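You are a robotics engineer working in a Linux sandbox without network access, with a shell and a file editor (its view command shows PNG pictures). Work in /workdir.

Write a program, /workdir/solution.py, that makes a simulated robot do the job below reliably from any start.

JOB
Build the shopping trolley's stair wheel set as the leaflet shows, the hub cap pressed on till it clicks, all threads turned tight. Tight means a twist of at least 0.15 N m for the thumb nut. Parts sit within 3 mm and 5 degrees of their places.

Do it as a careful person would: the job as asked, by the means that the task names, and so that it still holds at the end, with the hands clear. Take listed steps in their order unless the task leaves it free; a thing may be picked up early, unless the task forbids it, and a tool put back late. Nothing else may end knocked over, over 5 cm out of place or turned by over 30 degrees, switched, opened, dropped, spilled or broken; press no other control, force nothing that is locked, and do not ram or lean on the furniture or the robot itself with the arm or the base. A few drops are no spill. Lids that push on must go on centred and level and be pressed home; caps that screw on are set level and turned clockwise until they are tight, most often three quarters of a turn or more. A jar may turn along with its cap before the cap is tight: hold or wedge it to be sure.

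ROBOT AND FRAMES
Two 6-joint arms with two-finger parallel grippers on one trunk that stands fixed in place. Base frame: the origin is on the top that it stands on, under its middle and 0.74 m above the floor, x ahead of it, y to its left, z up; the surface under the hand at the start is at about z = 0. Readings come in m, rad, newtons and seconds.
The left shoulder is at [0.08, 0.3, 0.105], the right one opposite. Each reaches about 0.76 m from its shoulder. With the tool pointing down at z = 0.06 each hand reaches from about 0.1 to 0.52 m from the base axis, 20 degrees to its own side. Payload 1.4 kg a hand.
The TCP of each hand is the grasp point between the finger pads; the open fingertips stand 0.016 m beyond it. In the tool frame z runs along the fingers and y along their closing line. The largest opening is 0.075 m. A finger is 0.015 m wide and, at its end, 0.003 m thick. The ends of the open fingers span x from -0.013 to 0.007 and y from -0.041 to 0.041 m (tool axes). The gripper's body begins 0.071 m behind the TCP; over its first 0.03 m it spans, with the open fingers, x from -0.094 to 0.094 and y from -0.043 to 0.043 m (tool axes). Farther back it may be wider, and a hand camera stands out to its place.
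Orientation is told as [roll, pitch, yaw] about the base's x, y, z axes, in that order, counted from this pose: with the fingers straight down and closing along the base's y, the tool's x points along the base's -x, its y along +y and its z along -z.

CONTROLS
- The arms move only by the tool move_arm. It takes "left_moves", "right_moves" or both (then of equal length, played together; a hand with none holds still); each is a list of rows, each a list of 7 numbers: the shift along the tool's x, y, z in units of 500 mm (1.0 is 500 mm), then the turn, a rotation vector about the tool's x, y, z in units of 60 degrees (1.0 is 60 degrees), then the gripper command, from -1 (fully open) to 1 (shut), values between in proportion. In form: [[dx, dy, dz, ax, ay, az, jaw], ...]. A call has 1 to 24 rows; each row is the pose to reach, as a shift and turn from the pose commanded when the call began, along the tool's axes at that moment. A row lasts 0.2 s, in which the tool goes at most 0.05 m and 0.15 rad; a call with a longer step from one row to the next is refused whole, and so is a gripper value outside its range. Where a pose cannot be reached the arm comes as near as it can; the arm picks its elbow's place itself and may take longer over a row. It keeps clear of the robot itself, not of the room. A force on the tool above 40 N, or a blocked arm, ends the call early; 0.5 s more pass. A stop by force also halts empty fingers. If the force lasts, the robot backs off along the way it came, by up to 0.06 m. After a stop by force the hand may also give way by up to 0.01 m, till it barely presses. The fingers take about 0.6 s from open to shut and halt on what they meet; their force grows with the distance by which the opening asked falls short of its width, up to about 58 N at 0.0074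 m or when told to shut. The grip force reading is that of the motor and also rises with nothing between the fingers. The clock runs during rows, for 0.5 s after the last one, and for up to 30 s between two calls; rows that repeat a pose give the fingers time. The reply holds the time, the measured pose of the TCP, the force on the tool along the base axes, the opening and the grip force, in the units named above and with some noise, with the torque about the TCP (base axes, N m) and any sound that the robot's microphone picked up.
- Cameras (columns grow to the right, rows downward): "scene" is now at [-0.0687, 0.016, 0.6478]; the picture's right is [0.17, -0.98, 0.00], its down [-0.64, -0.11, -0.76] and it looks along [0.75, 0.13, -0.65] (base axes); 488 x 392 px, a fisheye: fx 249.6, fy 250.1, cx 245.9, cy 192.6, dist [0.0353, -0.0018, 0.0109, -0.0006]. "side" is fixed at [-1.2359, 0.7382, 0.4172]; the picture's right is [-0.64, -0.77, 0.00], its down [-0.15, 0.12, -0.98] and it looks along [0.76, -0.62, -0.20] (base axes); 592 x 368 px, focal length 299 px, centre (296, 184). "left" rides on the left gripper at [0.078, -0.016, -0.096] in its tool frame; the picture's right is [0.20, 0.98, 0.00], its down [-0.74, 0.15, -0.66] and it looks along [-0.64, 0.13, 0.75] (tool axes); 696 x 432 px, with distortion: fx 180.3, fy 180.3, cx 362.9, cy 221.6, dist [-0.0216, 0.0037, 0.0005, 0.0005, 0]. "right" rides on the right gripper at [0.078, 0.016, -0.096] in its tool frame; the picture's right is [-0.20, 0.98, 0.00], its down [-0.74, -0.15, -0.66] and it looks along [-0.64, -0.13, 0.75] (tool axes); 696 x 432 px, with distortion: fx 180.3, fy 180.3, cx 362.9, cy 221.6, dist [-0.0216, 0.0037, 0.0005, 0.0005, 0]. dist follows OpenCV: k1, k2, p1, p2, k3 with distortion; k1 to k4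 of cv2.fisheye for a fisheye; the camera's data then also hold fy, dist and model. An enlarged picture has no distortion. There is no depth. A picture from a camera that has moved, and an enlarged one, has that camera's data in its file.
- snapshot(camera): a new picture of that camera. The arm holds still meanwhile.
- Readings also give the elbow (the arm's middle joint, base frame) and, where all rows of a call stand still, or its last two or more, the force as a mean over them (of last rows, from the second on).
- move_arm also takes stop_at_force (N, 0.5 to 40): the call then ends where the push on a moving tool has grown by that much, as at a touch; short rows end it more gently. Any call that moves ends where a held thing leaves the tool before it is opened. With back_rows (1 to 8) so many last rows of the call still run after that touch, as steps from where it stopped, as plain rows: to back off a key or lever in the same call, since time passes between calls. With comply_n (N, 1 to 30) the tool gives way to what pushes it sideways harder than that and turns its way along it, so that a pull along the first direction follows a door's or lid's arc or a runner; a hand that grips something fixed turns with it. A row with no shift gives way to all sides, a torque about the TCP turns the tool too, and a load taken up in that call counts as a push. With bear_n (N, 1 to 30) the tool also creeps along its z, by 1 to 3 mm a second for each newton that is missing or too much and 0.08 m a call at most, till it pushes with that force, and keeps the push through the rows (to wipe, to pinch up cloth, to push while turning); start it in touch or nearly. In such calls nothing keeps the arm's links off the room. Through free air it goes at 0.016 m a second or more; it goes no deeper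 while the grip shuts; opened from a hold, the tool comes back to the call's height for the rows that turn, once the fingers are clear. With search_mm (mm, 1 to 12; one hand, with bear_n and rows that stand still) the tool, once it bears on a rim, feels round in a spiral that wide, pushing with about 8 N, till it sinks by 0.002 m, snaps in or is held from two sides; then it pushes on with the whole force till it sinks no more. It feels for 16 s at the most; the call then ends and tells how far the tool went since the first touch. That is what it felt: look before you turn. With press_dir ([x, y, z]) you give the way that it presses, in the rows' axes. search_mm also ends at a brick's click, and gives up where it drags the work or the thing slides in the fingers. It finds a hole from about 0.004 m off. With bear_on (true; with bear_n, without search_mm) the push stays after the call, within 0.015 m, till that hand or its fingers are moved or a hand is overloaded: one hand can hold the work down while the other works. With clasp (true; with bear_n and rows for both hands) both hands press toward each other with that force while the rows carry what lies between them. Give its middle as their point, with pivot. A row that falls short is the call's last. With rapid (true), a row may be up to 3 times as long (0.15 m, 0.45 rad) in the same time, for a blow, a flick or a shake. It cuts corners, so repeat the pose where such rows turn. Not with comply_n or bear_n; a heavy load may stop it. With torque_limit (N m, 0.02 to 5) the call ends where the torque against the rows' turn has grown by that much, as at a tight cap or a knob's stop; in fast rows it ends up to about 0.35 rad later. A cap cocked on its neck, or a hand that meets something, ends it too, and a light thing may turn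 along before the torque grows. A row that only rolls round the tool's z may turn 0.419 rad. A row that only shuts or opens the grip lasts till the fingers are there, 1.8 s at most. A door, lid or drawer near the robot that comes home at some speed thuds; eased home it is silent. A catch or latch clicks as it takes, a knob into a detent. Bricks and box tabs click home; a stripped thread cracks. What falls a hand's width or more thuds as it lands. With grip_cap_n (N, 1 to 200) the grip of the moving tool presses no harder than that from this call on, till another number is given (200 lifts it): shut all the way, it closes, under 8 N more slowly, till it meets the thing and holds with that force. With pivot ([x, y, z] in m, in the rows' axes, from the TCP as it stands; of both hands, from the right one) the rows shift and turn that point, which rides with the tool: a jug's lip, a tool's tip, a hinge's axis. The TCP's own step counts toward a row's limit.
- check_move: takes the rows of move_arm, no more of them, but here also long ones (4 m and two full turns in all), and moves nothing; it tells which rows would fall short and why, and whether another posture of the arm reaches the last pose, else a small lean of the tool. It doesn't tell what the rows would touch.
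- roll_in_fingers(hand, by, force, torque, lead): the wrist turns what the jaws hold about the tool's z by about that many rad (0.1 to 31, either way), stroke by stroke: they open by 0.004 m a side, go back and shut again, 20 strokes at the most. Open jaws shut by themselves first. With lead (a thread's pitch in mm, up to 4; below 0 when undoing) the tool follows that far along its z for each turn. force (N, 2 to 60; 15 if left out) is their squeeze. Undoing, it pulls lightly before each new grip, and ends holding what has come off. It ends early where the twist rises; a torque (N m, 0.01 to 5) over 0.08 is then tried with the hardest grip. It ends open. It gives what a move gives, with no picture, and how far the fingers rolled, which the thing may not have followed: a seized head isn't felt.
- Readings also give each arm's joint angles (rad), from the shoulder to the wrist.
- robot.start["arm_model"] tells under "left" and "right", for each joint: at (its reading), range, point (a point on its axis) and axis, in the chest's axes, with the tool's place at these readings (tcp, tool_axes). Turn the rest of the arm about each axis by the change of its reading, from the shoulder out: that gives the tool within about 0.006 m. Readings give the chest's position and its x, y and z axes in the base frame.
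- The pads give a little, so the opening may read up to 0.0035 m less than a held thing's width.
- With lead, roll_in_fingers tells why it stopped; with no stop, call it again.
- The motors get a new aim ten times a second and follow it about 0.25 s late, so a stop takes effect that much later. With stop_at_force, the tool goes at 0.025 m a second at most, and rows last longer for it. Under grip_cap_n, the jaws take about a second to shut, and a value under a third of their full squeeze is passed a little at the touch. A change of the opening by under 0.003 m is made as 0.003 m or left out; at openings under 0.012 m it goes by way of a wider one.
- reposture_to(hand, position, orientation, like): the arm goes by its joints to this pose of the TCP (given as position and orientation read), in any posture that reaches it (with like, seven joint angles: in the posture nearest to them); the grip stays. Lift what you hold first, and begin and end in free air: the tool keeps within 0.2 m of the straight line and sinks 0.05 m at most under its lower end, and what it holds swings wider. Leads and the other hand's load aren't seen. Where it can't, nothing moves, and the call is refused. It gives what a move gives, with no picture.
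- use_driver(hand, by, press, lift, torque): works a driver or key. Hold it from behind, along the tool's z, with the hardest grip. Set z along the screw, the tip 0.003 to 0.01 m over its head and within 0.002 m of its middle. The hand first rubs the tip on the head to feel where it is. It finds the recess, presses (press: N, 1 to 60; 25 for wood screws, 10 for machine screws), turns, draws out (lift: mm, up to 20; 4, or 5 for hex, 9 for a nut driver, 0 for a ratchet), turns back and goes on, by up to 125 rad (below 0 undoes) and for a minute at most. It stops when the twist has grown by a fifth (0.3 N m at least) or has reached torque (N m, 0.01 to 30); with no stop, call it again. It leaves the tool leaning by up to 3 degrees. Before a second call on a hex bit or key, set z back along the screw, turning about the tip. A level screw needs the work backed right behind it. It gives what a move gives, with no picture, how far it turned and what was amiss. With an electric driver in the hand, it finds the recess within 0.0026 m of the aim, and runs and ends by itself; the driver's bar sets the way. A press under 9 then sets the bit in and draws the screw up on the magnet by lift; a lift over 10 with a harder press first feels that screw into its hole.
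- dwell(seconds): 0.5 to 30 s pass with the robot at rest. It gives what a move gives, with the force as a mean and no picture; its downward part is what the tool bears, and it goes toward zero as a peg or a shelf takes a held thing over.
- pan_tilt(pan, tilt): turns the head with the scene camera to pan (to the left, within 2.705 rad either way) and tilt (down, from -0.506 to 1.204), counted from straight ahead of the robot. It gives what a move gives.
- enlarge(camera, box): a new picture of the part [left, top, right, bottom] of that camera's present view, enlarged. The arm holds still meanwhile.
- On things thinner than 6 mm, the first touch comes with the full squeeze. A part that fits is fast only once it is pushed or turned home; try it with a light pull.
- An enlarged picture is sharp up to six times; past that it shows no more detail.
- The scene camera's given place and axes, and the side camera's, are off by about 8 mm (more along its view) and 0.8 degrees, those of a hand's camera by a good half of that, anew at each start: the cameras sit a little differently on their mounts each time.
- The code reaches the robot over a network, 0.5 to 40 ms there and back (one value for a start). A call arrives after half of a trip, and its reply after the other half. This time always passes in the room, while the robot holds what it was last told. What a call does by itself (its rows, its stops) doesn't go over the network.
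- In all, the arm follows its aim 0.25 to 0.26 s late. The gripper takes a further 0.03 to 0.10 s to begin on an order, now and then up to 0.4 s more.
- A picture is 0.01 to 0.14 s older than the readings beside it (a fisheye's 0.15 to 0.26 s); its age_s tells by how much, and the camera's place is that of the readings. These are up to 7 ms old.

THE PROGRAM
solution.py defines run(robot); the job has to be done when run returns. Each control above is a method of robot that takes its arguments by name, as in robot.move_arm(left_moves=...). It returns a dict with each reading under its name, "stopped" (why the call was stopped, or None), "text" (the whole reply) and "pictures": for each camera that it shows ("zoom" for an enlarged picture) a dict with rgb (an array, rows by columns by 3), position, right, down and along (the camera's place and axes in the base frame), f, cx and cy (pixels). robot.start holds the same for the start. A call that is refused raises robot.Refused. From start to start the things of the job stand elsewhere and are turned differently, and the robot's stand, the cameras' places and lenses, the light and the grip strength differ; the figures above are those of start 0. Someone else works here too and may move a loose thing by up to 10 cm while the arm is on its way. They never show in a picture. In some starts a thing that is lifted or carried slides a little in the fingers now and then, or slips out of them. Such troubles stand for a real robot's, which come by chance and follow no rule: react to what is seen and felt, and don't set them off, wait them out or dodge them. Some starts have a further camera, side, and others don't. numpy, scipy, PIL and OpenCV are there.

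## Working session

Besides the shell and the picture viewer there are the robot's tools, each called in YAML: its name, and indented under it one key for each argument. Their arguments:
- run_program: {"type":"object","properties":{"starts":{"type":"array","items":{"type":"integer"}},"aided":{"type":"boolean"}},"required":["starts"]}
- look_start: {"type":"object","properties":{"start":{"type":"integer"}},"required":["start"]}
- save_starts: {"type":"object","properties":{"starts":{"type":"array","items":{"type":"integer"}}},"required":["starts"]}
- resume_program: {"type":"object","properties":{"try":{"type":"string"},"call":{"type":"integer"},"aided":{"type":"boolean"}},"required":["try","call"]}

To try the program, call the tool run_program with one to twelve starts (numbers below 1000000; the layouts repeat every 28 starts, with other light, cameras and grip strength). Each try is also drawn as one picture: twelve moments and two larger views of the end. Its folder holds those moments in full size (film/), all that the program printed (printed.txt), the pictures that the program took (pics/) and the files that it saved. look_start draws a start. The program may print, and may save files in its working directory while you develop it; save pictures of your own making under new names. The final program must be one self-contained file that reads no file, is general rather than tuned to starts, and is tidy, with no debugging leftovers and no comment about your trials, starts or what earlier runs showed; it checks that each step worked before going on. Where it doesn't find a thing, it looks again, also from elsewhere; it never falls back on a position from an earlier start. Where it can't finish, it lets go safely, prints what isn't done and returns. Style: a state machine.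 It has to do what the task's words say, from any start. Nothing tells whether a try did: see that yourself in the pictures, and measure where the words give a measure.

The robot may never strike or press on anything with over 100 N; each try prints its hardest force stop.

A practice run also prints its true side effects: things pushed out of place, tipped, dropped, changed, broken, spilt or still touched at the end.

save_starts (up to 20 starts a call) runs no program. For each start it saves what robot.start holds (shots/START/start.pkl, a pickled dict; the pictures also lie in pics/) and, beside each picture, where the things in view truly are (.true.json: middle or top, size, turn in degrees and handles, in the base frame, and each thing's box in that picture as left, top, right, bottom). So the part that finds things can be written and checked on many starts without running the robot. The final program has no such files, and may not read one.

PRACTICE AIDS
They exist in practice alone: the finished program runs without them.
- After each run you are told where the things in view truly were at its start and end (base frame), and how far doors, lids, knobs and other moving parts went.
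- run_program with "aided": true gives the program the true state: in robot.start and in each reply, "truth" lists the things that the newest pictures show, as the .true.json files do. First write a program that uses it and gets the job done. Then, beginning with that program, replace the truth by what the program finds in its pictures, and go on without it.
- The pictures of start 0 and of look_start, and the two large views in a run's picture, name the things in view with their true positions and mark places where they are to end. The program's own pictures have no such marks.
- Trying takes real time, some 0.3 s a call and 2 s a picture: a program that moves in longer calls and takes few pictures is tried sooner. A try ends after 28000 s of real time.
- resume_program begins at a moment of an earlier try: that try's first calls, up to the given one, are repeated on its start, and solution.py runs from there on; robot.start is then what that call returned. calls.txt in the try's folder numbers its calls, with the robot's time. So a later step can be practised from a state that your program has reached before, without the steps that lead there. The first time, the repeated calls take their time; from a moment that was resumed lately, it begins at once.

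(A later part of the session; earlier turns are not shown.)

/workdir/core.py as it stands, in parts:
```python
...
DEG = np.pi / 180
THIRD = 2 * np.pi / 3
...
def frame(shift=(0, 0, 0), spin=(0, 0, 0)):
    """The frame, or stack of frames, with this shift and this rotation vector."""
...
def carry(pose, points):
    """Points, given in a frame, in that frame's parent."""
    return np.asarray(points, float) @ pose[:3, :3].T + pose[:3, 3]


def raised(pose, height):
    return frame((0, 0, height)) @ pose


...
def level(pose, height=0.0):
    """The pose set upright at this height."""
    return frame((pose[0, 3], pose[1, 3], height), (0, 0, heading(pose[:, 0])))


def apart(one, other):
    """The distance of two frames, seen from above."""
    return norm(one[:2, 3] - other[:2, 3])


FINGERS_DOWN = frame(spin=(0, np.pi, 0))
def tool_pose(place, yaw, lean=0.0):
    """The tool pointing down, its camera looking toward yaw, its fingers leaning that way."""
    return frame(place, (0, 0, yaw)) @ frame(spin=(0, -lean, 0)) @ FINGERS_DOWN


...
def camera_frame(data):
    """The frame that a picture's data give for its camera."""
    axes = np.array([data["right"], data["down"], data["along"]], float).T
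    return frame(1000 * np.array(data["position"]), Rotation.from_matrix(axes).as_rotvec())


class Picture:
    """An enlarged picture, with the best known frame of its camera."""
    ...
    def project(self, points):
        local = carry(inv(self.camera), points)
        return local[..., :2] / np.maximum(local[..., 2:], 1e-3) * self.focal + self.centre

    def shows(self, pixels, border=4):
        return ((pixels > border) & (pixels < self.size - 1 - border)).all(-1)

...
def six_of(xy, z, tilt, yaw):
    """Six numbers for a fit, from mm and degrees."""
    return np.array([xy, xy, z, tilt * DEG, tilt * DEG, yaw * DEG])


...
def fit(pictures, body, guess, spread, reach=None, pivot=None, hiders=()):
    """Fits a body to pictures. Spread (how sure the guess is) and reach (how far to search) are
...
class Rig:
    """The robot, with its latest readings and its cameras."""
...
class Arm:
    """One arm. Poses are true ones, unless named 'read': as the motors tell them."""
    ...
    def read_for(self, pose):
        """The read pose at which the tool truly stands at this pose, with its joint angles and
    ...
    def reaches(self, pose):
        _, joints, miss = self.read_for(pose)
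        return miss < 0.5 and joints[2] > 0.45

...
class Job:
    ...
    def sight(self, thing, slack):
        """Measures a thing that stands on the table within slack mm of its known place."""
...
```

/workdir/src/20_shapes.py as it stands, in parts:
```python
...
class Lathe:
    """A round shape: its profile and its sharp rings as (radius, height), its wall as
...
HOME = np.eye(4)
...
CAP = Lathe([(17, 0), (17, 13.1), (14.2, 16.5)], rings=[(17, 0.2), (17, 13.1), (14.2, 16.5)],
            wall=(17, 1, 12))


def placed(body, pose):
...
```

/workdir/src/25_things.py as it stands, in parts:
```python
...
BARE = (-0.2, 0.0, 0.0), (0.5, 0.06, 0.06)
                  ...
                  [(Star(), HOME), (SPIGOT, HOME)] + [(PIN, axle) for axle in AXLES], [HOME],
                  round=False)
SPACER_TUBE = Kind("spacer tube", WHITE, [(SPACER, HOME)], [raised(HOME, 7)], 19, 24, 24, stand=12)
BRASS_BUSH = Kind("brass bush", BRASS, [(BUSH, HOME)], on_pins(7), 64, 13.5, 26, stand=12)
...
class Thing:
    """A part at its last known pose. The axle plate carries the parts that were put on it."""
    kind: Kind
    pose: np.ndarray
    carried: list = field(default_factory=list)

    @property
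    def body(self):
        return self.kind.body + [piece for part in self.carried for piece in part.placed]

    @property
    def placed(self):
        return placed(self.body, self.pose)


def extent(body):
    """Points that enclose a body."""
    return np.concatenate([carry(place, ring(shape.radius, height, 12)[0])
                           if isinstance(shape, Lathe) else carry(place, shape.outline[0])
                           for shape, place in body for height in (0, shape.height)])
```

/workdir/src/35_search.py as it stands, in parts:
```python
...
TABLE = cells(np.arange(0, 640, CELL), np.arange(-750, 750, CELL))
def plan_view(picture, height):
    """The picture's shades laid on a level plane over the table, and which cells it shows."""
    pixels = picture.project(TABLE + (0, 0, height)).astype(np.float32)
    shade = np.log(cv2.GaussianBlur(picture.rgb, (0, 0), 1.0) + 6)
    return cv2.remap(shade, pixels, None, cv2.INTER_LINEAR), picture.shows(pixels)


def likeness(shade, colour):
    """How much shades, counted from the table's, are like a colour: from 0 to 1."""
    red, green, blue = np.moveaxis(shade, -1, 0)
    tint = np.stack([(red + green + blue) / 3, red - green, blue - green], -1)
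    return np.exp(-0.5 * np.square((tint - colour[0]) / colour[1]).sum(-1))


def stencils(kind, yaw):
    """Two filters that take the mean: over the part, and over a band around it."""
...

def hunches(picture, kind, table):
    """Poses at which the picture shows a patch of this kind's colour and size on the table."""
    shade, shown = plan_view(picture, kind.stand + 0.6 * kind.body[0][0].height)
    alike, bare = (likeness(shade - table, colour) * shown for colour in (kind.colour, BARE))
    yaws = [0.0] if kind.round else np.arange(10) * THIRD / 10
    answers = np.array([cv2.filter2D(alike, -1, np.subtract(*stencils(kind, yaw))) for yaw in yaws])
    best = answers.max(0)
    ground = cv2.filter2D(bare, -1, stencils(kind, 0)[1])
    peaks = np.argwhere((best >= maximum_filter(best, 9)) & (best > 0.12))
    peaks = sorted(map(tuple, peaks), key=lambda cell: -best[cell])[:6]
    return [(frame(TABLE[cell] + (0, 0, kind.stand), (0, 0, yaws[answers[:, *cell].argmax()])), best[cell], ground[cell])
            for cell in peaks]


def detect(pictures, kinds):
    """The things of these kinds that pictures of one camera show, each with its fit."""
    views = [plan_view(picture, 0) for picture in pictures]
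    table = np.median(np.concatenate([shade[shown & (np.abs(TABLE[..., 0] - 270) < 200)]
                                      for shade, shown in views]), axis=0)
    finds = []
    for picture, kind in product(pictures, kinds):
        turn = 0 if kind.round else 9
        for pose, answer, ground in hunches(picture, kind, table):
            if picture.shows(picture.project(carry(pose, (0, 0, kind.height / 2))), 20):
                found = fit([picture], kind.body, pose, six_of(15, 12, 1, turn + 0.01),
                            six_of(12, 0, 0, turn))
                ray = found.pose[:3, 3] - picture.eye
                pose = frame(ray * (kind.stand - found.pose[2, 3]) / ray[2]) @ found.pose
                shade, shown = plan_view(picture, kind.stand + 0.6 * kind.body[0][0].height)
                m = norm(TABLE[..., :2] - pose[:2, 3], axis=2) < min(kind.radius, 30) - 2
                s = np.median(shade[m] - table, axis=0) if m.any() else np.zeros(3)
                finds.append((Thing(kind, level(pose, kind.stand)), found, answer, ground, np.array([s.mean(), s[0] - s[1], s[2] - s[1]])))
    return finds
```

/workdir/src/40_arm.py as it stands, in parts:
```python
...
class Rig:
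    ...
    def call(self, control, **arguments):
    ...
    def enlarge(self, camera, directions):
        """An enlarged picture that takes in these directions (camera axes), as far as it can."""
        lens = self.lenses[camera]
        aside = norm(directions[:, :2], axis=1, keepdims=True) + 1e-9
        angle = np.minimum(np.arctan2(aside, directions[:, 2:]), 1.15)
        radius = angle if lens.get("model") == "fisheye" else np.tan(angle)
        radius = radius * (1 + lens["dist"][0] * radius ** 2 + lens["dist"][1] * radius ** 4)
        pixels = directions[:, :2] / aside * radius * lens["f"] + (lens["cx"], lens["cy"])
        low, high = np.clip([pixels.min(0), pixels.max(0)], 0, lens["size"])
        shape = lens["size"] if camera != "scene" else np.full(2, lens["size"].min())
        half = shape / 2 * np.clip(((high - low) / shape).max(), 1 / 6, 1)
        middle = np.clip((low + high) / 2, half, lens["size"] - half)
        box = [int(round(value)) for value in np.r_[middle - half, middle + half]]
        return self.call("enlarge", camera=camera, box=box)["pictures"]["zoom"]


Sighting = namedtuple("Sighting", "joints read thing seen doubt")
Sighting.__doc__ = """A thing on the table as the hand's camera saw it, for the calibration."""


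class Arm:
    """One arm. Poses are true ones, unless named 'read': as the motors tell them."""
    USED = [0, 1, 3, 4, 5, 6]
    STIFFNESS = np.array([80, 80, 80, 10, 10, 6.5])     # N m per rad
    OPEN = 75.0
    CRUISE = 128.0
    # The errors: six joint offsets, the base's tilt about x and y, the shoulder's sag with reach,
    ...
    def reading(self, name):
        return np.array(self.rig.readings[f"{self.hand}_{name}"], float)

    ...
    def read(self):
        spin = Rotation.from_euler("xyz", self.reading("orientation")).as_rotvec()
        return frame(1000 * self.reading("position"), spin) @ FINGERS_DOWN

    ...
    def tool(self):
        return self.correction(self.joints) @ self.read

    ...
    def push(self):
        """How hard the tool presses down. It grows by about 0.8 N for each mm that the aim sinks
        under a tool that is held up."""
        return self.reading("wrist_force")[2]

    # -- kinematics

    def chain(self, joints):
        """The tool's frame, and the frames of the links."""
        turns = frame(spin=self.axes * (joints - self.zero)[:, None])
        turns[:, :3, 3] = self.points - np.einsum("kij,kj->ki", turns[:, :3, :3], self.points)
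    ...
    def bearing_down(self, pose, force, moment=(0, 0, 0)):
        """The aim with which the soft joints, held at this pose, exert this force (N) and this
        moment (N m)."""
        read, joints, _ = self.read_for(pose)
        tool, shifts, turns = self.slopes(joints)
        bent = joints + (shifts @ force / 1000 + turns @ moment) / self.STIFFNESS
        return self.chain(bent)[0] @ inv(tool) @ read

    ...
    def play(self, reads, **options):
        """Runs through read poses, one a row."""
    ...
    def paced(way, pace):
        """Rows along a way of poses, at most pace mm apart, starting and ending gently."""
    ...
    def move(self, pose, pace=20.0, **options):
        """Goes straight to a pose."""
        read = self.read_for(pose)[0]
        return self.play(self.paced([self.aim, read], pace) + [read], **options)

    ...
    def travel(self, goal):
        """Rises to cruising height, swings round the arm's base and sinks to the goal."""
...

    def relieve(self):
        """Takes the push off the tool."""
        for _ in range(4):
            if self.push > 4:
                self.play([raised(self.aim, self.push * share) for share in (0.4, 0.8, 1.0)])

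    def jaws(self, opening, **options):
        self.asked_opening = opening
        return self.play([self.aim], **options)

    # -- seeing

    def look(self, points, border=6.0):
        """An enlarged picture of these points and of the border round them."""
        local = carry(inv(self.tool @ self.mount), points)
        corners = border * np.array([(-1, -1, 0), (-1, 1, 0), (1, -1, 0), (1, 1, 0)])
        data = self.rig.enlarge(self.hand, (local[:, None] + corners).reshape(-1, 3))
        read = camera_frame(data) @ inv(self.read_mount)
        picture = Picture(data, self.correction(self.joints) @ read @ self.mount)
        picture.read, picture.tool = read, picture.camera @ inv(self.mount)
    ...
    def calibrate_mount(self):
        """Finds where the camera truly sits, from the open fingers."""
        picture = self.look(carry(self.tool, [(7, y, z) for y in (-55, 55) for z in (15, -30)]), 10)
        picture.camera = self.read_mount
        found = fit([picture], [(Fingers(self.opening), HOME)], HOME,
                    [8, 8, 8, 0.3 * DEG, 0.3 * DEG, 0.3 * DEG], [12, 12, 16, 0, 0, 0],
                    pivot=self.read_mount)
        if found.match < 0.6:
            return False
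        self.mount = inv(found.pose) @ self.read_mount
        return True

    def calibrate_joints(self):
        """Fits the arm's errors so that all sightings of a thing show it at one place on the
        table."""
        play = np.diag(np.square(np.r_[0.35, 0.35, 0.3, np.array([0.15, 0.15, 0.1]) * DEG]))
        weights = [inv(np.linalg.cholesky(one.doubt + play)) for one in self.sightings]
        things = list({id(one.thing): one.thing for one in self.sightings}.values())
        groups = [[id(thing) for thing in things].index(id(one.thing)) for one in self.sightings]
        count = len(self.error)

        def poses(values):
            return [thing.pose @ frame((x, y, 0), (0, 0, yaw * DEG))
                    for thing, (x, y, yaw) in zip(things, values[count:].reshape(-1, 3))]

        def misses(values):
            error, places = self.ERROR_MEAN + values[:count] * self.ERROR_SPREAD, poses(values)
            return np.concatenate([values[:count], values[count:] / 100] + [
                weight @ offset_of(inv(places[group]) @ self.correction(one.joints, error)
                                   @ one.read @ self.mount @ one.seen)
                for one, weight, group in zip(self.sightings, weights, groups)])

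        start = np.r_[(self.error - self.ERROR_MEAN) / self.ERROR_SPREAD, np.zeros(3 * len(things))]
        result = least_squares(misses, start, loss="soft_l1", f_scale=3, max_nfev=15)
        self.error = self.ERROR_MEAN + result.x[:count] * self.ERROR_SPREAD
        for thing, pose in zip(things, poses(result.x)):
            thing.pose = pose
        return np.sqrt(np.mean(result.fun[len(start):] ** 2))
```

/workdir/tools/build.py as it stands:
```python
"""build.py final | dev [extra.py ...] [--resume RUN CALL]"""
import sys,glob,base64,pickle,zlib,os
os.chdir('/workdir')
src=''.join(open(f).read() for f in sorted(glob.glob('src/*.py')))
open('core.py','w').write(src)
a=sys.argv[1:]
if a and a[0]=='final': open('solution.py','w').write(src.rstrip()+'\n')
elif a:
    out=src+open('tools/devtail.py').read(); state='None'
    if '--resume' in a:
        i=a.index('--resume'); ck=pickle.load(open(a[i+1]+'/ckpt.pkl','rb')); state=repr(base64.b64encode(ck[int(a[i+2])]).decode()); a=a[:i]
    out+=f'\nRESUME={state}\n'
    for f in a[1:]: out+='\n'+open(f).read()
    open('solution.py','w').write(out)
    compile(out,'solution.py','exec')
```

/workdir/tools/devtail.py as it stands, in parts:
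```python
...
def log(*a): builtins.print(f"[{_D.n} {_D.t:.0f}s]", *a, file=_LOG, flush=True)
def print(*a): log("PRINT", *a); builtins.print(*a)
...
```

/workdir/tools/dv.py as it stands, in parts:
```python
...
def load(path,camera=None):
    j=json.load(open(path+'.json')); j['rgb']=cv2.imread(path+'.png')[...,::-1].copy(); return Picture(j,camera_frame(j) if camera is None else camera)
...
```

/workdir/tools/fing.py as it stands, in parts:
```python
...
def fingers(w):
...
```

View /workdir/view/a.png

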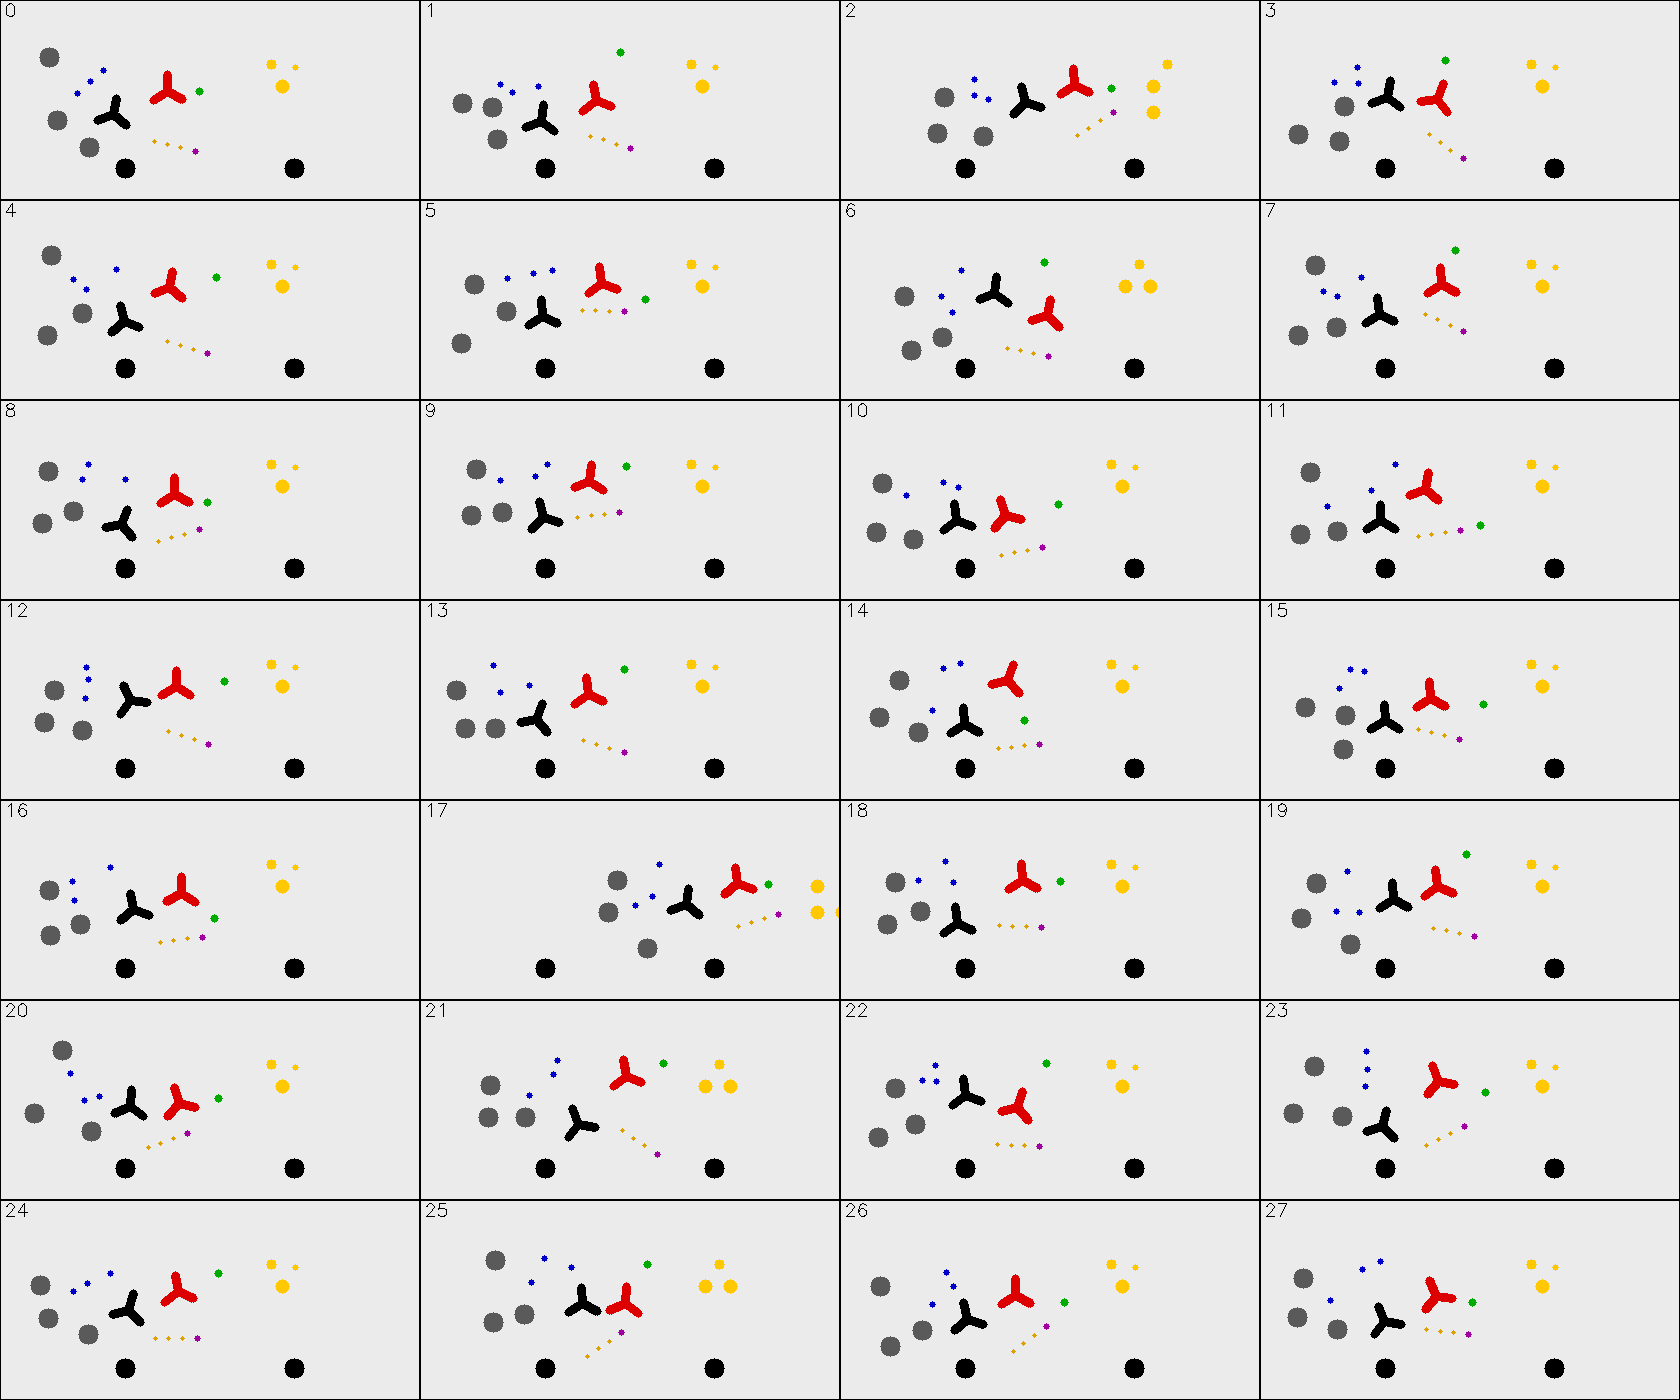

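```bash
cd /workdir; ls runs/018_start5 | head -20 | tr '\n' ' '; f=$(ls runs/018_start5/*.py | head -1); awk '/^RESUME=/{p=1;next} p' $f | cut -c1-200; grep -v "fit " runs/018_start5/dev.txt | sed -n 1,32p | cut -c1-220; tail -12 runs/018_start5/dev.txt | cut -c1-220
```

```text
calls.txt ckpt.pkl dev.txt film film.png fit001_c379.jpg fit002_c379.jpg fit003_c387.jpg fit004_c387.jpg fit005_c394.jpg fit006_c394.jpg fit007_c403.jpg fit008_c403.jpg fit009_c411.jpg fit010_c411.jpg fit011_c419.jpg fit012_c419.jpg fit013_c426.jpg fit014_c426.jpg fit015_c434.jpg 
def _survey(self):
    things = truth_things(_D.truth); rng = np.random.default_rng(1)
    for t in things: t.pose = frame((*rng.normal(0, 3, 2), 0)) @ t.pose
    self.axle = next(t for t in things if t.kind is AXLE_PLATE); self.loose = [t for t in things if t is not self.axle]
    self.arm = min(self.arms, key=lambda a: norm(a.base - self.axle.pose[:2, 3]))
    return self.calibrate
_survey.__name__ = "survey"; Job.survey = _survey
_look = Arm.look
def _look2(self, points, border=6.0):
    p = _look(self, points, border); job = _D.job
    mine = [t for t in job.loose if not (t is job.part and job.held is not None)]
    for t in truth_things(_D.truth):
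        same = [m for m in mine if m.kind is t.kind]
        if same and abs(t.pose[2, 3] - t.kind.stand) < 2 and t.kind in (OUTER_PLATE, HUB_CAP, SPACER_TUBE) and apart(same[0].pose, t.pose) > 20 and apart(t.pose, job.axle.pose) > 30:
            log("MOVED", t.kind.name); same[0].pose = t.pose
    return p
Arm.look = _look2

DEV_BUDGET=120; DEV_MINUTES=20
def nut_truth():
    for t in _D.truth:
        if t["name"] == "thumb nut" and t["centre"][2] > 0.03: r = t
        if t["name"] == "axle plate": a = t
    log("  NUT", r["centre"], r["yaw"], r["tilt"], r["foot_top_z"], "AXLE", a["centre"], a["yaw"]); return r, a
def nut_height(self):
    seat = self.steps[0][1]; part = self.part
    part.pose = self.axle.pose @ raised(seat, self.nut - 56)
    picture = self.sight(self.axle, 4)
    found = fit([picture], part.body, self.axle.pose @ raised(seat, self.nut - 56), six_of(0.2, 2, 0.5, 0.01), six_of(0, 3, 0, 0), hiders=self.hiders(picture, part))
    self.nut = (inv(self.axle.pose) @ found.pose)[2, 3]; log("NUT HEIGHT %.2f" % self.nut)
def screw(self):
    arm = self.arm; part = self.part; seat = self.steps[0][1]
    bearing = arm.bearing(self.axle.pose @ seat); self.nut = self.foot()[1]; yaw = self.yaw; total = 0; held = self.held
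    def turn(a, b, h0, h1, **o):
        n = int(np.ceil(abs(a - b) / 0.146)); reads = [arm.read_for(self.seat_pose(held, y, h))[0] for y, h in zip(np.linspace(a, b, n + 1), np.linspace(h0, h1, n + 1))][1:]
        first = arm.paced([arm.aim, arm.read_for(self.seat_pose(held, a, h0))[0]], 6.0)
        r = arm.play(first + reads, **o)
        lack = inv(self.seat_pose(held, b, h1) @ held) @ arm.tool @ held; log("  lack", six(lack))
    for k in range(12):
        n = 2
        ys = np.linspace(yaw, bearing - 1.6, n + 1)
        for a, b in zip(ys, ys[1:]): turn(a, b, self.nut - 2.5, self.nut - 2.5)
        total += yaw - ys[-1]; log("TOTAL", total)
        arm.jaws(38); self.held = None
        turn(bearing - 1.6, bearing, self.nut, self.nut)
        nut_height(self); t, a = nut_truth()
        turn(bearing, bearing + 1.6, self.nut, self.nut); self.yaw = yaw = bearing + 1.6
        if t["foot_top_z"][0] <= 0.0565 or abs(a["yaw"] + 87) > 6: break
        arm.settle(self.seat_pose(held, yaw, self.nut), 0.7, 2)
        arm.jaws(0, grip_cap_n=15)
    return None
Job.screw = screw
[374 0s] STATE screw thumb nut
[374 0s] foot [-0.34  0.61 62.77  0.43 -0.04  0.04] push 9.5
[375 366s]     move_arm 8  [305.6 316.3  80.6] F [1.9, 0.1, 3.0] M [-0.09, 0.0, 0.04] w 24.9 25.7  
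[375 366s]   lack [-0.61  0.15  2.47  0.16  0.39  0.63]
[376 368s]     move_arm 7  [306.4 317.1  78.7] F [1.2, 0.8, 2.8] M [-0.11, 0.06, 0.04] w 24.6 32.1  
[376 368s]   lack [-1.22 -0.38  2.17 -0.07  0.44  0.65]
[376 368s] TOTAL 1.6052454352014283
[377 369s]     move_arm 1  [306.4 317.   78.6] F [2.8, -0.4, 1.0] M [0.0, 0.02, 0.04] w 37.8 0.1  
[378 372s]     move_arm 12  [303.9 314.   81.4] F [2.9, -0.2, 0.6] M [0.06, 0.09, 0.01] w 37.8 0.0  
[378 372s]   lack [ 0.33 -1.49 -0.17  0.12  0.21 -0.58]
[379 372s] NUT HEIGHT 63.01
[379 372s]   NUT [0.306, 0.317, 0.072] 105.0 0 [0.063, 0.08] AXLE [0.262, 0.314, 0.032] -87.0
[380 376s]     move_arm 12  [306.8 312.5  79.9] F [3.7, 1.5, 1.1] M [-0.03, 0.03, -0.08] w 37.8 0.0  
[380 376s]   lack [ 0.06 -0.72 -0.69  0.09  0.07 -0.54]
[381 377s]     move_arm 2  [306.3 313.4  80. ] F [1.4, 0.0, -0.2] M [0.0, 0.0, -0.03] w 37.8 0.1  
[382 379s]     move_arm 1 {'grip_cap_n': 15} [306.9 313.8  80.1] F [1.8, -1.0, -0.1] M [0.03, 0.03, 0.03] w 25.2 13.2  
[383 382s]     move_arm 12  [306.6 314.2  80.5] F [2.8, 1.8, 2.0] M [-0.12, 0.0, 0.07] w 24.9 12.1  
[383 382s]   lack [ 1.44  0.69  1.38  0.52 -0.23  0.51]
[384 385s]     move_arm 12  [305.9 316.4  77.7] F [3.7, -0.9, 3.6] M [0.0, 0.06, 0.06] w 24.9 11.7  
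[384 385s]   lack [0.09 1.02 1.02 0.55 0.06 0.56]
[384 385s] TOTAL 4.805245435201428
[385 386s]     move_arm 1  [305.5 316.2  76.9] F [1.0, 0.1, 0.5] M [-0.04, 0.05, 0.03] w 37.8 0.1  
[386 388s]     move_arm 12  [304.5 314.7  81. ] F [2.3, -1.2, 1.0] M [-0.02, 0.04, -0.07] w 37.8 0.1  
[386 388s]   lack [ 0.44 -1.36 -0.7   0.16  0.09 -0.35]
[387 388s] NUT HEIGHT 62.30
[387 388s]   NUT [0.306, 0.317, 0.071] -73.0 0 [0.062, 0.079] AXLE [0.261, 0.314, 0.032] -87.0
[388 392s]     move_arm 12  [306.1 313.4  79.4] F [3.9, 1.1, 1.8] M [0.01, 0.04, -0.03] w 37.8 0.0  
[388 392s]   lack [ 0.22  0.33 -0.77  0.13 -0.05 -0.42]
[389 394s]     move_arm 1 {'grip_cap_n': 15} [306.6 313.4  79.2] F [0.6, 0.4, -0.2] M [0.01, -0.06, 0.02] w 24.9 10.6  
[390 397s]     move_arm 12  [306.  313.7  79.8] F [2.8, 0.6, 1.0] M [0.07, 0.0, 0.09] w 24.9 10.1  
[390 397s]   lack [ 1.92  0.58  1.08  0.47 -0.57  0.63]
[391 400s]     move_arm 12  [305.5 315.6  76.9] F [3.9, -0.1, 2.7] M [-0.09, 0.2, 0.05] w 24.9 10.0  
[464 543s]   lack [ 0.11 -0.22  1.49 -0.11  0.05  0.59]
[464 543s] TOTAL 36.80524543520143
[465 544s]     move_arm 1  [297.9 315.8  71.9] F [-0.2, 1.1, 0.7] M [0.02, 0.04, 0.05] w 37.8 0.2  
[466 547s]     move_arm 12  [297.1 313.4  74.7] F [1.7, -1.0, -0.6] M [-0.01, -0.01, -0.02] w 37.8 0.0  
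[466 547s]   lack [ 0.2  -0.96 -0.89  0.1   0.04 -0.47]
[467 547s]   fit 23 sight<nut_height match 0.84 n 417 step [-1.09  0.55  0.35  0.07 -0.06 -0.25] sd [0.08 0.06 0.08 0.07 0.09 0.03]
[467 547s]   fit 24 nut_height<screw match 0.90 n 38 step [ 0.02 -0.02 -0.62  0.01  0.1  -0.  ] sd [0.19 0.14 0.3  0.42 0.42 0.01]
[467 547s] NUT HEIGHT 56.03
[467 547s]   NUT [0.298, 0.316, 0.065] -73.0 0 [0.056, 0.073] AXLE [0.253, 0.314, 0.032] -88.0
[468 550s]     move_arm 12  [300.  310.6  73.7] F [3.9, 1.4, 1.2] M [-0.03, 0.01, -0.02] w 37.8 0.0  
[468 550s]   lack [ 2.   -1.62 -0.41  0.07 -0.04 -0.59]
[468 550s] cpu 8.962698615 real 450.2801034450531 calls 94
```

```bash
cd /workdir; cat > /tmp/k1.py <<'E'
import sys,pickle; sys.path.insert(0,'/workdir')
from core import *
class R: pass
r=R(); r.start=pickle.load(open('shots/0/start.pkl','rb'))
rig=Rig(r); L,Rr=Arm(rig,'left'),Arm(rig,'right')
print(L.limits.round(2)); print(L.points.round(0)); print(L.axes.round(2))
for lean in (30,40,45,50,60):
  for roll in (0,1.57,-1.57):
    best=0
    for rr in range(400,760,10):
        p=frame((60+rr*np.cos(1.2),-300+rr*np.sin(1.2),73),(0,0,1.2))@frame(spin=(0,-lean*DEG,0))@FINGERS_DOWN@frame(spin=(0,0,roll))@frame((0,0,-15))
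        if Rr.reaches(p): best=rr; j=Rr.read_for(p)[1]
    print(lean,roll,best,j.round(2))
E
python3 /tmp/k1.py
```

```text
[[-2.58 -1.54  0.03 -1.54  0.03 -2.06]
 [ 3.02  2.06  3.05  1.54  3.11  2.06]]
[[ 60. 300.  64.]
 [ 80. 300. 105.]
 [194. 299. 343.]
 [446. 297. 348.]
 [484. 297. 273.]
 [443. 297. 238.]]
[[ 0.    0.   -1.  ]
 [ 0.01  1.    0.  ]
 [ 0.01  1.    0.  ]
 [ 0.01  1.    0.  ]
 [ 1.   -0.01 -0.03]
 [ 0.03  0.01  1.  ]]
30 0 570 [1.19 0.96 0.62 1.04 1.56 0.  ]
30 1.57 620 [1.11 1.06 0.53 1.04 1.51 1.5 ]
30 -1.57 620 [ 1.28  1.05  0.53  1.04  1.6  -1.49]
40 0 620 [1.2  1.01 0.61 0.83 1.56 0.01]
40 1.57 660 [1.12 1.05 0.65 0.75 1.51 1.51]
40 -1.57 660 [ 1.28  1.04  0.65  0.75  1.61 -1.5 ]
45 0 650 [1.2  1.12 0.45 0.79 1.56 0.01]
45 1.57 680 [1.12 1.07 0.67 0.62 1.5  1.52]
45 -1.57 680 [ 1.28  1.06  0.68  0.62  1.61 -1.51]
50 0 670 [1.2  1.1  0.53 0.64 1.56 0.01]
50 1.57 700 [1.12 1.1  0.67 0.5  1.5  1.53]
50 -1.57 700 [ 1.27  1.1   0.67  0.5   1.62 -1.51]
60 0 710 [1.2  1.15 0.57 0.38 1.56 0.01]
60 1.57 740 [1.12 1.24 0.55 0.31 1.5  1.54]
60 -1.57 740 [ 1.27  1.23  0.55  0.31  1.63 -1.52]
```

```bash
cd /workdir; grep -E "STATE approach|fit .*(approach|calibrate|inspect|grasp)|SITS" runs/015_start5/dev.txt | sed -E 's/ sd .*//; s/^\[[0-9]+ [0-9]+s\] +//; s/  +/ /g' | cut -c1-110 | awk 'NR<=24 || (NR>=50 && NR<=60) || NR>=80'
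```

```text
fit 1 calibrate_mount<calibrate match 0.98 n 108 step [ 2.8 4.75 -0.62 -0.11 0.19 0.33]
fit 2 calibrate<step match 1.00 n 283 step [-3.4 7.33 3.56 1.12 1.93 -0.24]
fit 3 calibrate<step match 1.00 n 282 step [ 0.52 0.99 0.09 -0.47 0.11 0.27]
fit 4 calibrate<step match 0.97 n 275 step [ 1.09 -0.12 -0.11 0.39 -0.13 -0.06]
fit 5 calibrate<step match 0.95 n 195 step [ 0.94 -0.07 -0.37 0.23 0.04 -0.12]
fit 6 calibrate<step match 0.88 n 237 step [-0.6 1.09 0.01 0.42 0.26 0.17]
fit 7 calibrate<step match 0.93 n 360 step [ 9.56 -2.04 0.98 -0.19 0.13 0.12]
fit 8 calibrate<step match 0.89 n 331 step [ 0.35 -1.15 0.59 -0.11 0.18 0.01]
fit 9 calibrate<step match 0.94 n 361 step [ 0.3 0.26 0.17 0.15 -0.02 -0.28]
fit 10 calibrate<step match 0.94 n 316 step [ 0.69 0.31 0.16 0.01 -0.15 0.17]
STATE approach spacer tube
fit 11 sight<approach match 0.97 n 106 step [-4.33 9.19 0.16 -0.08 -0.1 0. ]
fit 12 sight<approach match 0.97 n 105 step [-1.26 0.85 0.17 -0.07 -0.08 -0. ]
fit 13 sight_held<grasp match 0.99 n 84 step [ 0.98 -0.06 -0.54 -0.01 -0.08 0. ]
fit 14 sight_held<grasp match 1.00 n 82 step [ 0.63 0.06 -0.07 0.07 0.13 -0. ]
fit 15 sight_held<grasp match 0.82 n 66 step [-0.75 0.18 0.56 0.25 1.38 -0. ]
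fit 16 sight_held<grasp match 0.99 n 82 step [ 0.05 -0. -0.06 0.01 0.03 0. ]
fit 25 sight<inspect match 0.96 n 315 step [0.37 0.24 0.47 0.03 0.1 0.11]
fit 26 inspect<step match 0.95 n 103 step [ 0.2 -0.36 0.36 0.03 -0.09 0. ]
SITS [ 0.2 -0.36 0.36 0.03 -0.09 0. ]
STATE approach brass bush
fit 27 sight<approach match 0.80 n 60 step [ 1.03 7.65 0.07 -0.06 -0.03 -0. ]
fit 28 sight<approach match 0.84 n 62 step [-1.38 0.14 0.21 -0.16 -0.05 0. ]
fit 29 sight_held<grasp match 0.95 n 52 step [ 1.24 0.08 -1.29 0.15 0.02 0. ]
SITS [-0.21 -0.04 0.34 0.08 0.52 0. ]
STATE approach wheel
fit 77 sight<approach match 0.97 n 187 step [ 1.87 10.38 0.19 0.02 -0.04 -0. ]
fit 78 sight<approach match 0.93 n 175 step [ 0.97 0.61 0.16 -0.02 -0.06 -0. ]
fit 79 sight_held<grasp match 0.93 n 149 step [ 0.49 0.14 -0.17 0.02 0.15 0. ]
fit 80 sight_held<grasp match 0.93 n 149 step [ 0.41 0.16 -0.05 -0. 0.07 0. ]
fit 81 sight_held<grasp match 0.90 n 145 step [ 0.08 -0.02 -0.11 0.06 0.05 -0. ]
fit 82 sight_held<grasp match 0.89 n 144 step [ 0.03 -0. -0.04 0.04 0. -0. ]
fit 92 sight<inspect match 0.80 n 395 step [ 0.59 0.27 0.38 0. 0.23 -0.01]
fit 93 inspect<step match 0.95 n 167 step [ 0.57 -0.26 0.31 -0.13 0.06 -0. ]
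SITS [ 0.57 -0.26 0.31 -0.13 0.06 -0. ]
SITS [ 0.76 -0.08 0.42 -0.05 0.22 -0. ]
STATE approach outer plate
fit 132 sight<approach match 0.94 n 234 step [-1.41 0.03 0.15 0.06 0.09 -0.09]
fit 133 sight<approach match 0.87 n 200 step [ 0.41 -0.18 0.93 -0.01 0.1 0. ]
fit 134 sight_held<grasp match 0.92 n 206 step [ 0.25 0.91 -0.17 -0.26 0.17 -0.42]
fit 135 sight_held<grasp match 0.92 n 207 step [ 0.22 0.94 -0.08 -0.19 0.16 -0.4 ]
fit 136 sight_held<grasp match 0.91 n 204 step [ 0.01 -0.01 -0.07 0. 0.09 -0.1 ]
fit 137 sight_held<grasp match 0.91 n 205 step [ 0. 0. -0.04 0.02 0.09 -0.1 ]
fit 146 sight<inspect match 0.98 n 301 step [ 0.14 -0.3 0.26 0.23 0.12 -0.08]
fit 147 inspect<step match 0.97 n 212 step [ 0.54 0.23 0.58 -0.02 -0.2 0.09]
SITS [ 0.54 0.23 0.58 -0.02 -0.2 0.09]
STATE approach thumb nut
fit 148 sight<approach match 0.90 n 36 step [ 0.35 12.25 -0.05 0.03 -0.01 -0. ]
fit 149 sight<approach match 0.97 n 38 step [ 0.16 -0.06 -0.01 0.06 0.01 -0. ]
fit 150 sight_held<grasp match 0.95 n 40 step [ 0.38 -0.09 -0.14 -0.01 -0.29 0. ]
fit 151 sight_held<grasp match 0.95 n 40 step [ 0.27 -0.07 -0.01 -0.01 -0.3 0. ]
fit 152 sight_held<grasp match 0.98 n 41 step [ 0.16 -0.03 -0.19 -0.04 0.04 0. ]
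fit 153 sight_held<grasp match 0.98 n 41 step [ 0.02 0. -0.02 -0.02 -0.01 -0. ]
```

```bash
cd /workdir; cp -r src /tmp/src_bak_0930; python3 - <<'E'
import re
s=open('src/35_search.py').read()
i=s.index('def hunches')
s=s[:i]+'''def hunches(picture, kind, table):
    """Poses at which the picture shows a patch of this kind's colour and size with bare table
    round it, each with a mark from 0 to 1."""
    shade, shown = plan_view(picture, kind.stand + 0.6 * kind.body[0][0].height)
    alike, bare = (likeness(shade - table, colour) * shown for colour in (kind.colour, BARE))
    yaws = [0.0] if kind.round else np.arange(10) * THIRD / 10
    answers = np.array([cv2.filter2D(alike, -1, np.subtract(*stencils(kind, yaw))) for yaw in yaws])
    ground = cv2.filter2D(bare, -1, stencils(kind, 0)[1]) if not kind.stand else 1.0
    marks = answers.max(0) * np.minimum(4 * ground, 1)
    peaks = map(tuple, np.argwhere((marks >= maximum_filter(marks, 9)) & (marks > 0.15)))
    return [(frame(TABLE[cell] + (0, 0, kind.stand), (0, 0, yaws[answers[(..., *cell)].argmax()])),
             marks[cell]) for cell in sorted(peaks, key=lambda cell: -marks[cell])[:12]]


def along_sight(pose, eye, height):
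    """The upright pose at this height that lies on the same line of sight."""
    ray = pose[:3, 3] - eye
    return level(frame(ray * (height - pose[2, 3]) / ray[2]) @ pose, height)


def detect(pictures, kinds):
    """The things of these kinds that pictures of one camera seem to show: the large kinds first,
    and of each the likeliest first."""
    views = [plan_view(picture, 0) for picture in pictures]
    table = np.median(np.concatenate([shade[shown & (np.abs(TABLE[..., 0] - 270) < 200)]
                                      for shade, shown in views]), axis=0)
    leads = []
    for picture, kind in product(pictures, kinds):
        turn = 0 if kind.round else 9
        for pose, mark in hunches(picture, kind, table):
            if picture.shows(picture.project(carry(pose, (0, 0, kind.height / 2))), 20):
                found = fit([picture], kind.body, pose, six_of(15, 12, 1, turn + 0.01),
                            six_of(12, 0, 0, turn))
                if found.match > 0.5 and found.match + mark > 1.05:
                    leads.append((-kind.radius, -found.match - mark,
                                  Thing(kind, along_sight(found.pose, picture.eye, kind.stand))))
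    return [lead[2] for lead in sorted(leads, key=lambda lead: lead[:2])]


'''
open('src/35_search.py','w').write(s)

s=open('src/25_things.py').read()
s=s.replace('''[HOME],
                  round=False)''','''[HOME],
                  width=16, tips=9, round=False)''')
s=s.replace('''    carried: list = field(default_factory=list)
''','''    carried: list = field(default_factory=list)
    tight: bool = False
''')
s=s.replace('''def extent(body):''','''def overlap(one, other):
    """Whether two things stand too near each other to be both real."""
    small, large = sorted((one.kind.radius, other.kind.radius))
    return apart(one.pose, other.pose) < max(25, large + small / 2)


def extent(body):''')
open('src/25_things.py','w').write(s)

s=open('src/20_shapes.py').read()
s=s.replace('''            wall=(17, 1, 12))
''','''            wall=(17, 1, 12))
PEG = Lathe([(27, 0), (27, 11.5), (7, 11.6), (7, 24)])     # with its share of the peg board
''')
open('src/20_shapes.py','w').write(s)

s=open('src/40_arm.py').read()
s=s.replace('''        return self.call("enlarge", camera=camera, box=box)["pictures"]["zoom"]
''','''        return self.call("enlarge", camera=camera, box=box)["pictures"]["zoom"]

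    def scan(self):
        """Pictures of the head camera that cover the table between them."""
        pictures = []
        for pan, tilt in [(1.3, 0.78), (0.65, 0.78), (0, 0.78), (-0.65, 0.78), (-1.3, 0.78),
                          (-0.9, 1.13), (0, 1.13), (0.9, 1.13)]:
            self.call("pan_tilt", pan=pan, tilt=tilt)
            self.call("dwell", seconds=0.5)
            data = self.enlarge("scene", np.array([(-0.34, -0.34, 1), (0.34, 0.34, 1)]))
            pictures.append(Picture(data, camera_frame(data)))
        return pictures
''')
s=s.replace('''        return self.reading("wrist_force")[2]
''','''        return self.reading("wrist_force")[2]

    @property
    def twist(self):
        """How hard the tool turns clockwise, friction included."""
        return self.reading("ft_torque")[2]
''')
a=s.index('    def relieve(self):'); b=s.index('    def jaws(')
s=s[:a]+'''    def relieve(self):
        """Takes the push off the tool."""
        for _ in range(2):
            self.play(self.paced([self.aim, self.read], 8.0) + [self.read])

    def press(self, pose, force):
        """Bears down with this force on what holds the tool at a pose."""
        aim = self.bearing_down(pose, (0, 0, -force))
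        return self.play(self.paced([self.aim, aim], 6.0) + [aim])

    def rise(self, height):
        self.move(raised(self.tool, height), 10.0)

    def park(self, inward=0.0):
        """Draws the hand back and up, swung by this angle toward the other arm."""
        bearing = -inward * np.sign(self.base[1])
        self.travel(frame((*self.base, 0), (0, 0, bearing)) @ tool_pose((320, 0, 340), 0, 65 * DEG))

'''+s[b:]
s=s.replace('''    def calibrate_joints(self):
        """Fits the arm's errors so that all sightings of a thing show it at one place on the
        table."""''','''    def calibrate_joints(self, leeway):
        """Fits the arm's errors so that all sightings of a thing show it at one place on the
        table, within about leeway mm of where it was thought to be."""''')
s=s.replace("values[count:] / 100]","values[count:] / leeway]")
s=s.replace('''            thing.pose = pose
        return np.sqrt(np.mean(result.fun[len(start):] ** 2))
''','''            thing.pose = pose
        log("calibration", np.sqrt(np.mean(result.fun[len(start):] ** 2)), self.error[:9] / DEG)
''')
s=s.replace('''        """Finds where the camera truly sits, from the open fingers."""
''','''        """Finds where the camera truly sits, from the open fingers. Tells whether it did."""
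''')
open('src/40_arm.py','w').write(s)
E
grep -n "pan_tilt" -B3 -A6 runs/023_start28/*.py | tail -22 | cut -c1-160
python3 tools/build.py; cat >> /tmp/k1.py <<'E'
print('park')
for r,z,lean in((320,340,65),(300,300,50),(360,360,70),(380,380,80)):
    p=frame((*L.base,0))@tool_pose((r,0,z),0,lean*DEG); _,j,m=L.read_for(p); t,l=L.chain(j)
    print(r,z,lean,j.round(2),round(m,1),[carry(l[k],L.points[k])[[0,2]].round().tolist() for k in (2,3,5)])
E
python3 /tmp/k1.py | tail -5
```

```text
1217-        arm.travel(tool_pose((*(arm.base + 240 * np.array([np.cos(b), np.sin(b)])), 140), b))
1218-    for tilt, pans in ((0.78, (-1.3, -0.65, 0, 0.65, 1.3)), (1.13, (0.9, 0, -0.9))):
1219-        for pan in pans:
1220:            self.rig.call("pan_tilt", pan=pan, tilt=tilt)
1221-            self.rig.enlarge("scene", np.array([(-0.34, -0.34, 1), (0.34, 0.34, 1), (0.34, 0, 1), (-0.34, 0, 1)]))
1222:    self.rig.call("pan_tilt", pan=0, tilt=0.9); r = self.rig.call("snapshot", camera="scene")
1223-    pickle.dump(r.get("truth"), open("truth.pkl", "wb"))
1224-    builtins.print("real", time.time() - _T0, "at", time.strftime("%H:%M:%S"))
1225-Job.survey = survey
park
320 340 65 [-0.   -0.42  1.67  0.77  1.57  0.  ] 0.0 [[-27.0, 346.0], [187.0, 479.0], [286.0, 432.0]]
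300 300 50 [-0.   -0.33  1.59  1.02  1.57  0.  ] 0.0 [[-5.0, 355.0], [211.0, 486.0], [293.0, 414.0]]
360 360 70 [-0.   -0.32  1.61  0.65  1.57  0.  ] 0.0 [[-3.0, 356.0], [216.0, 481.0], [318.0, 442.0]]
380 380 80 [-0.   -0.35  1.71  0.4   1.57  0.  ] 0.0 [[-10.0, 353.0], [217.0, 463.0], [325.0, 442.0]]
```

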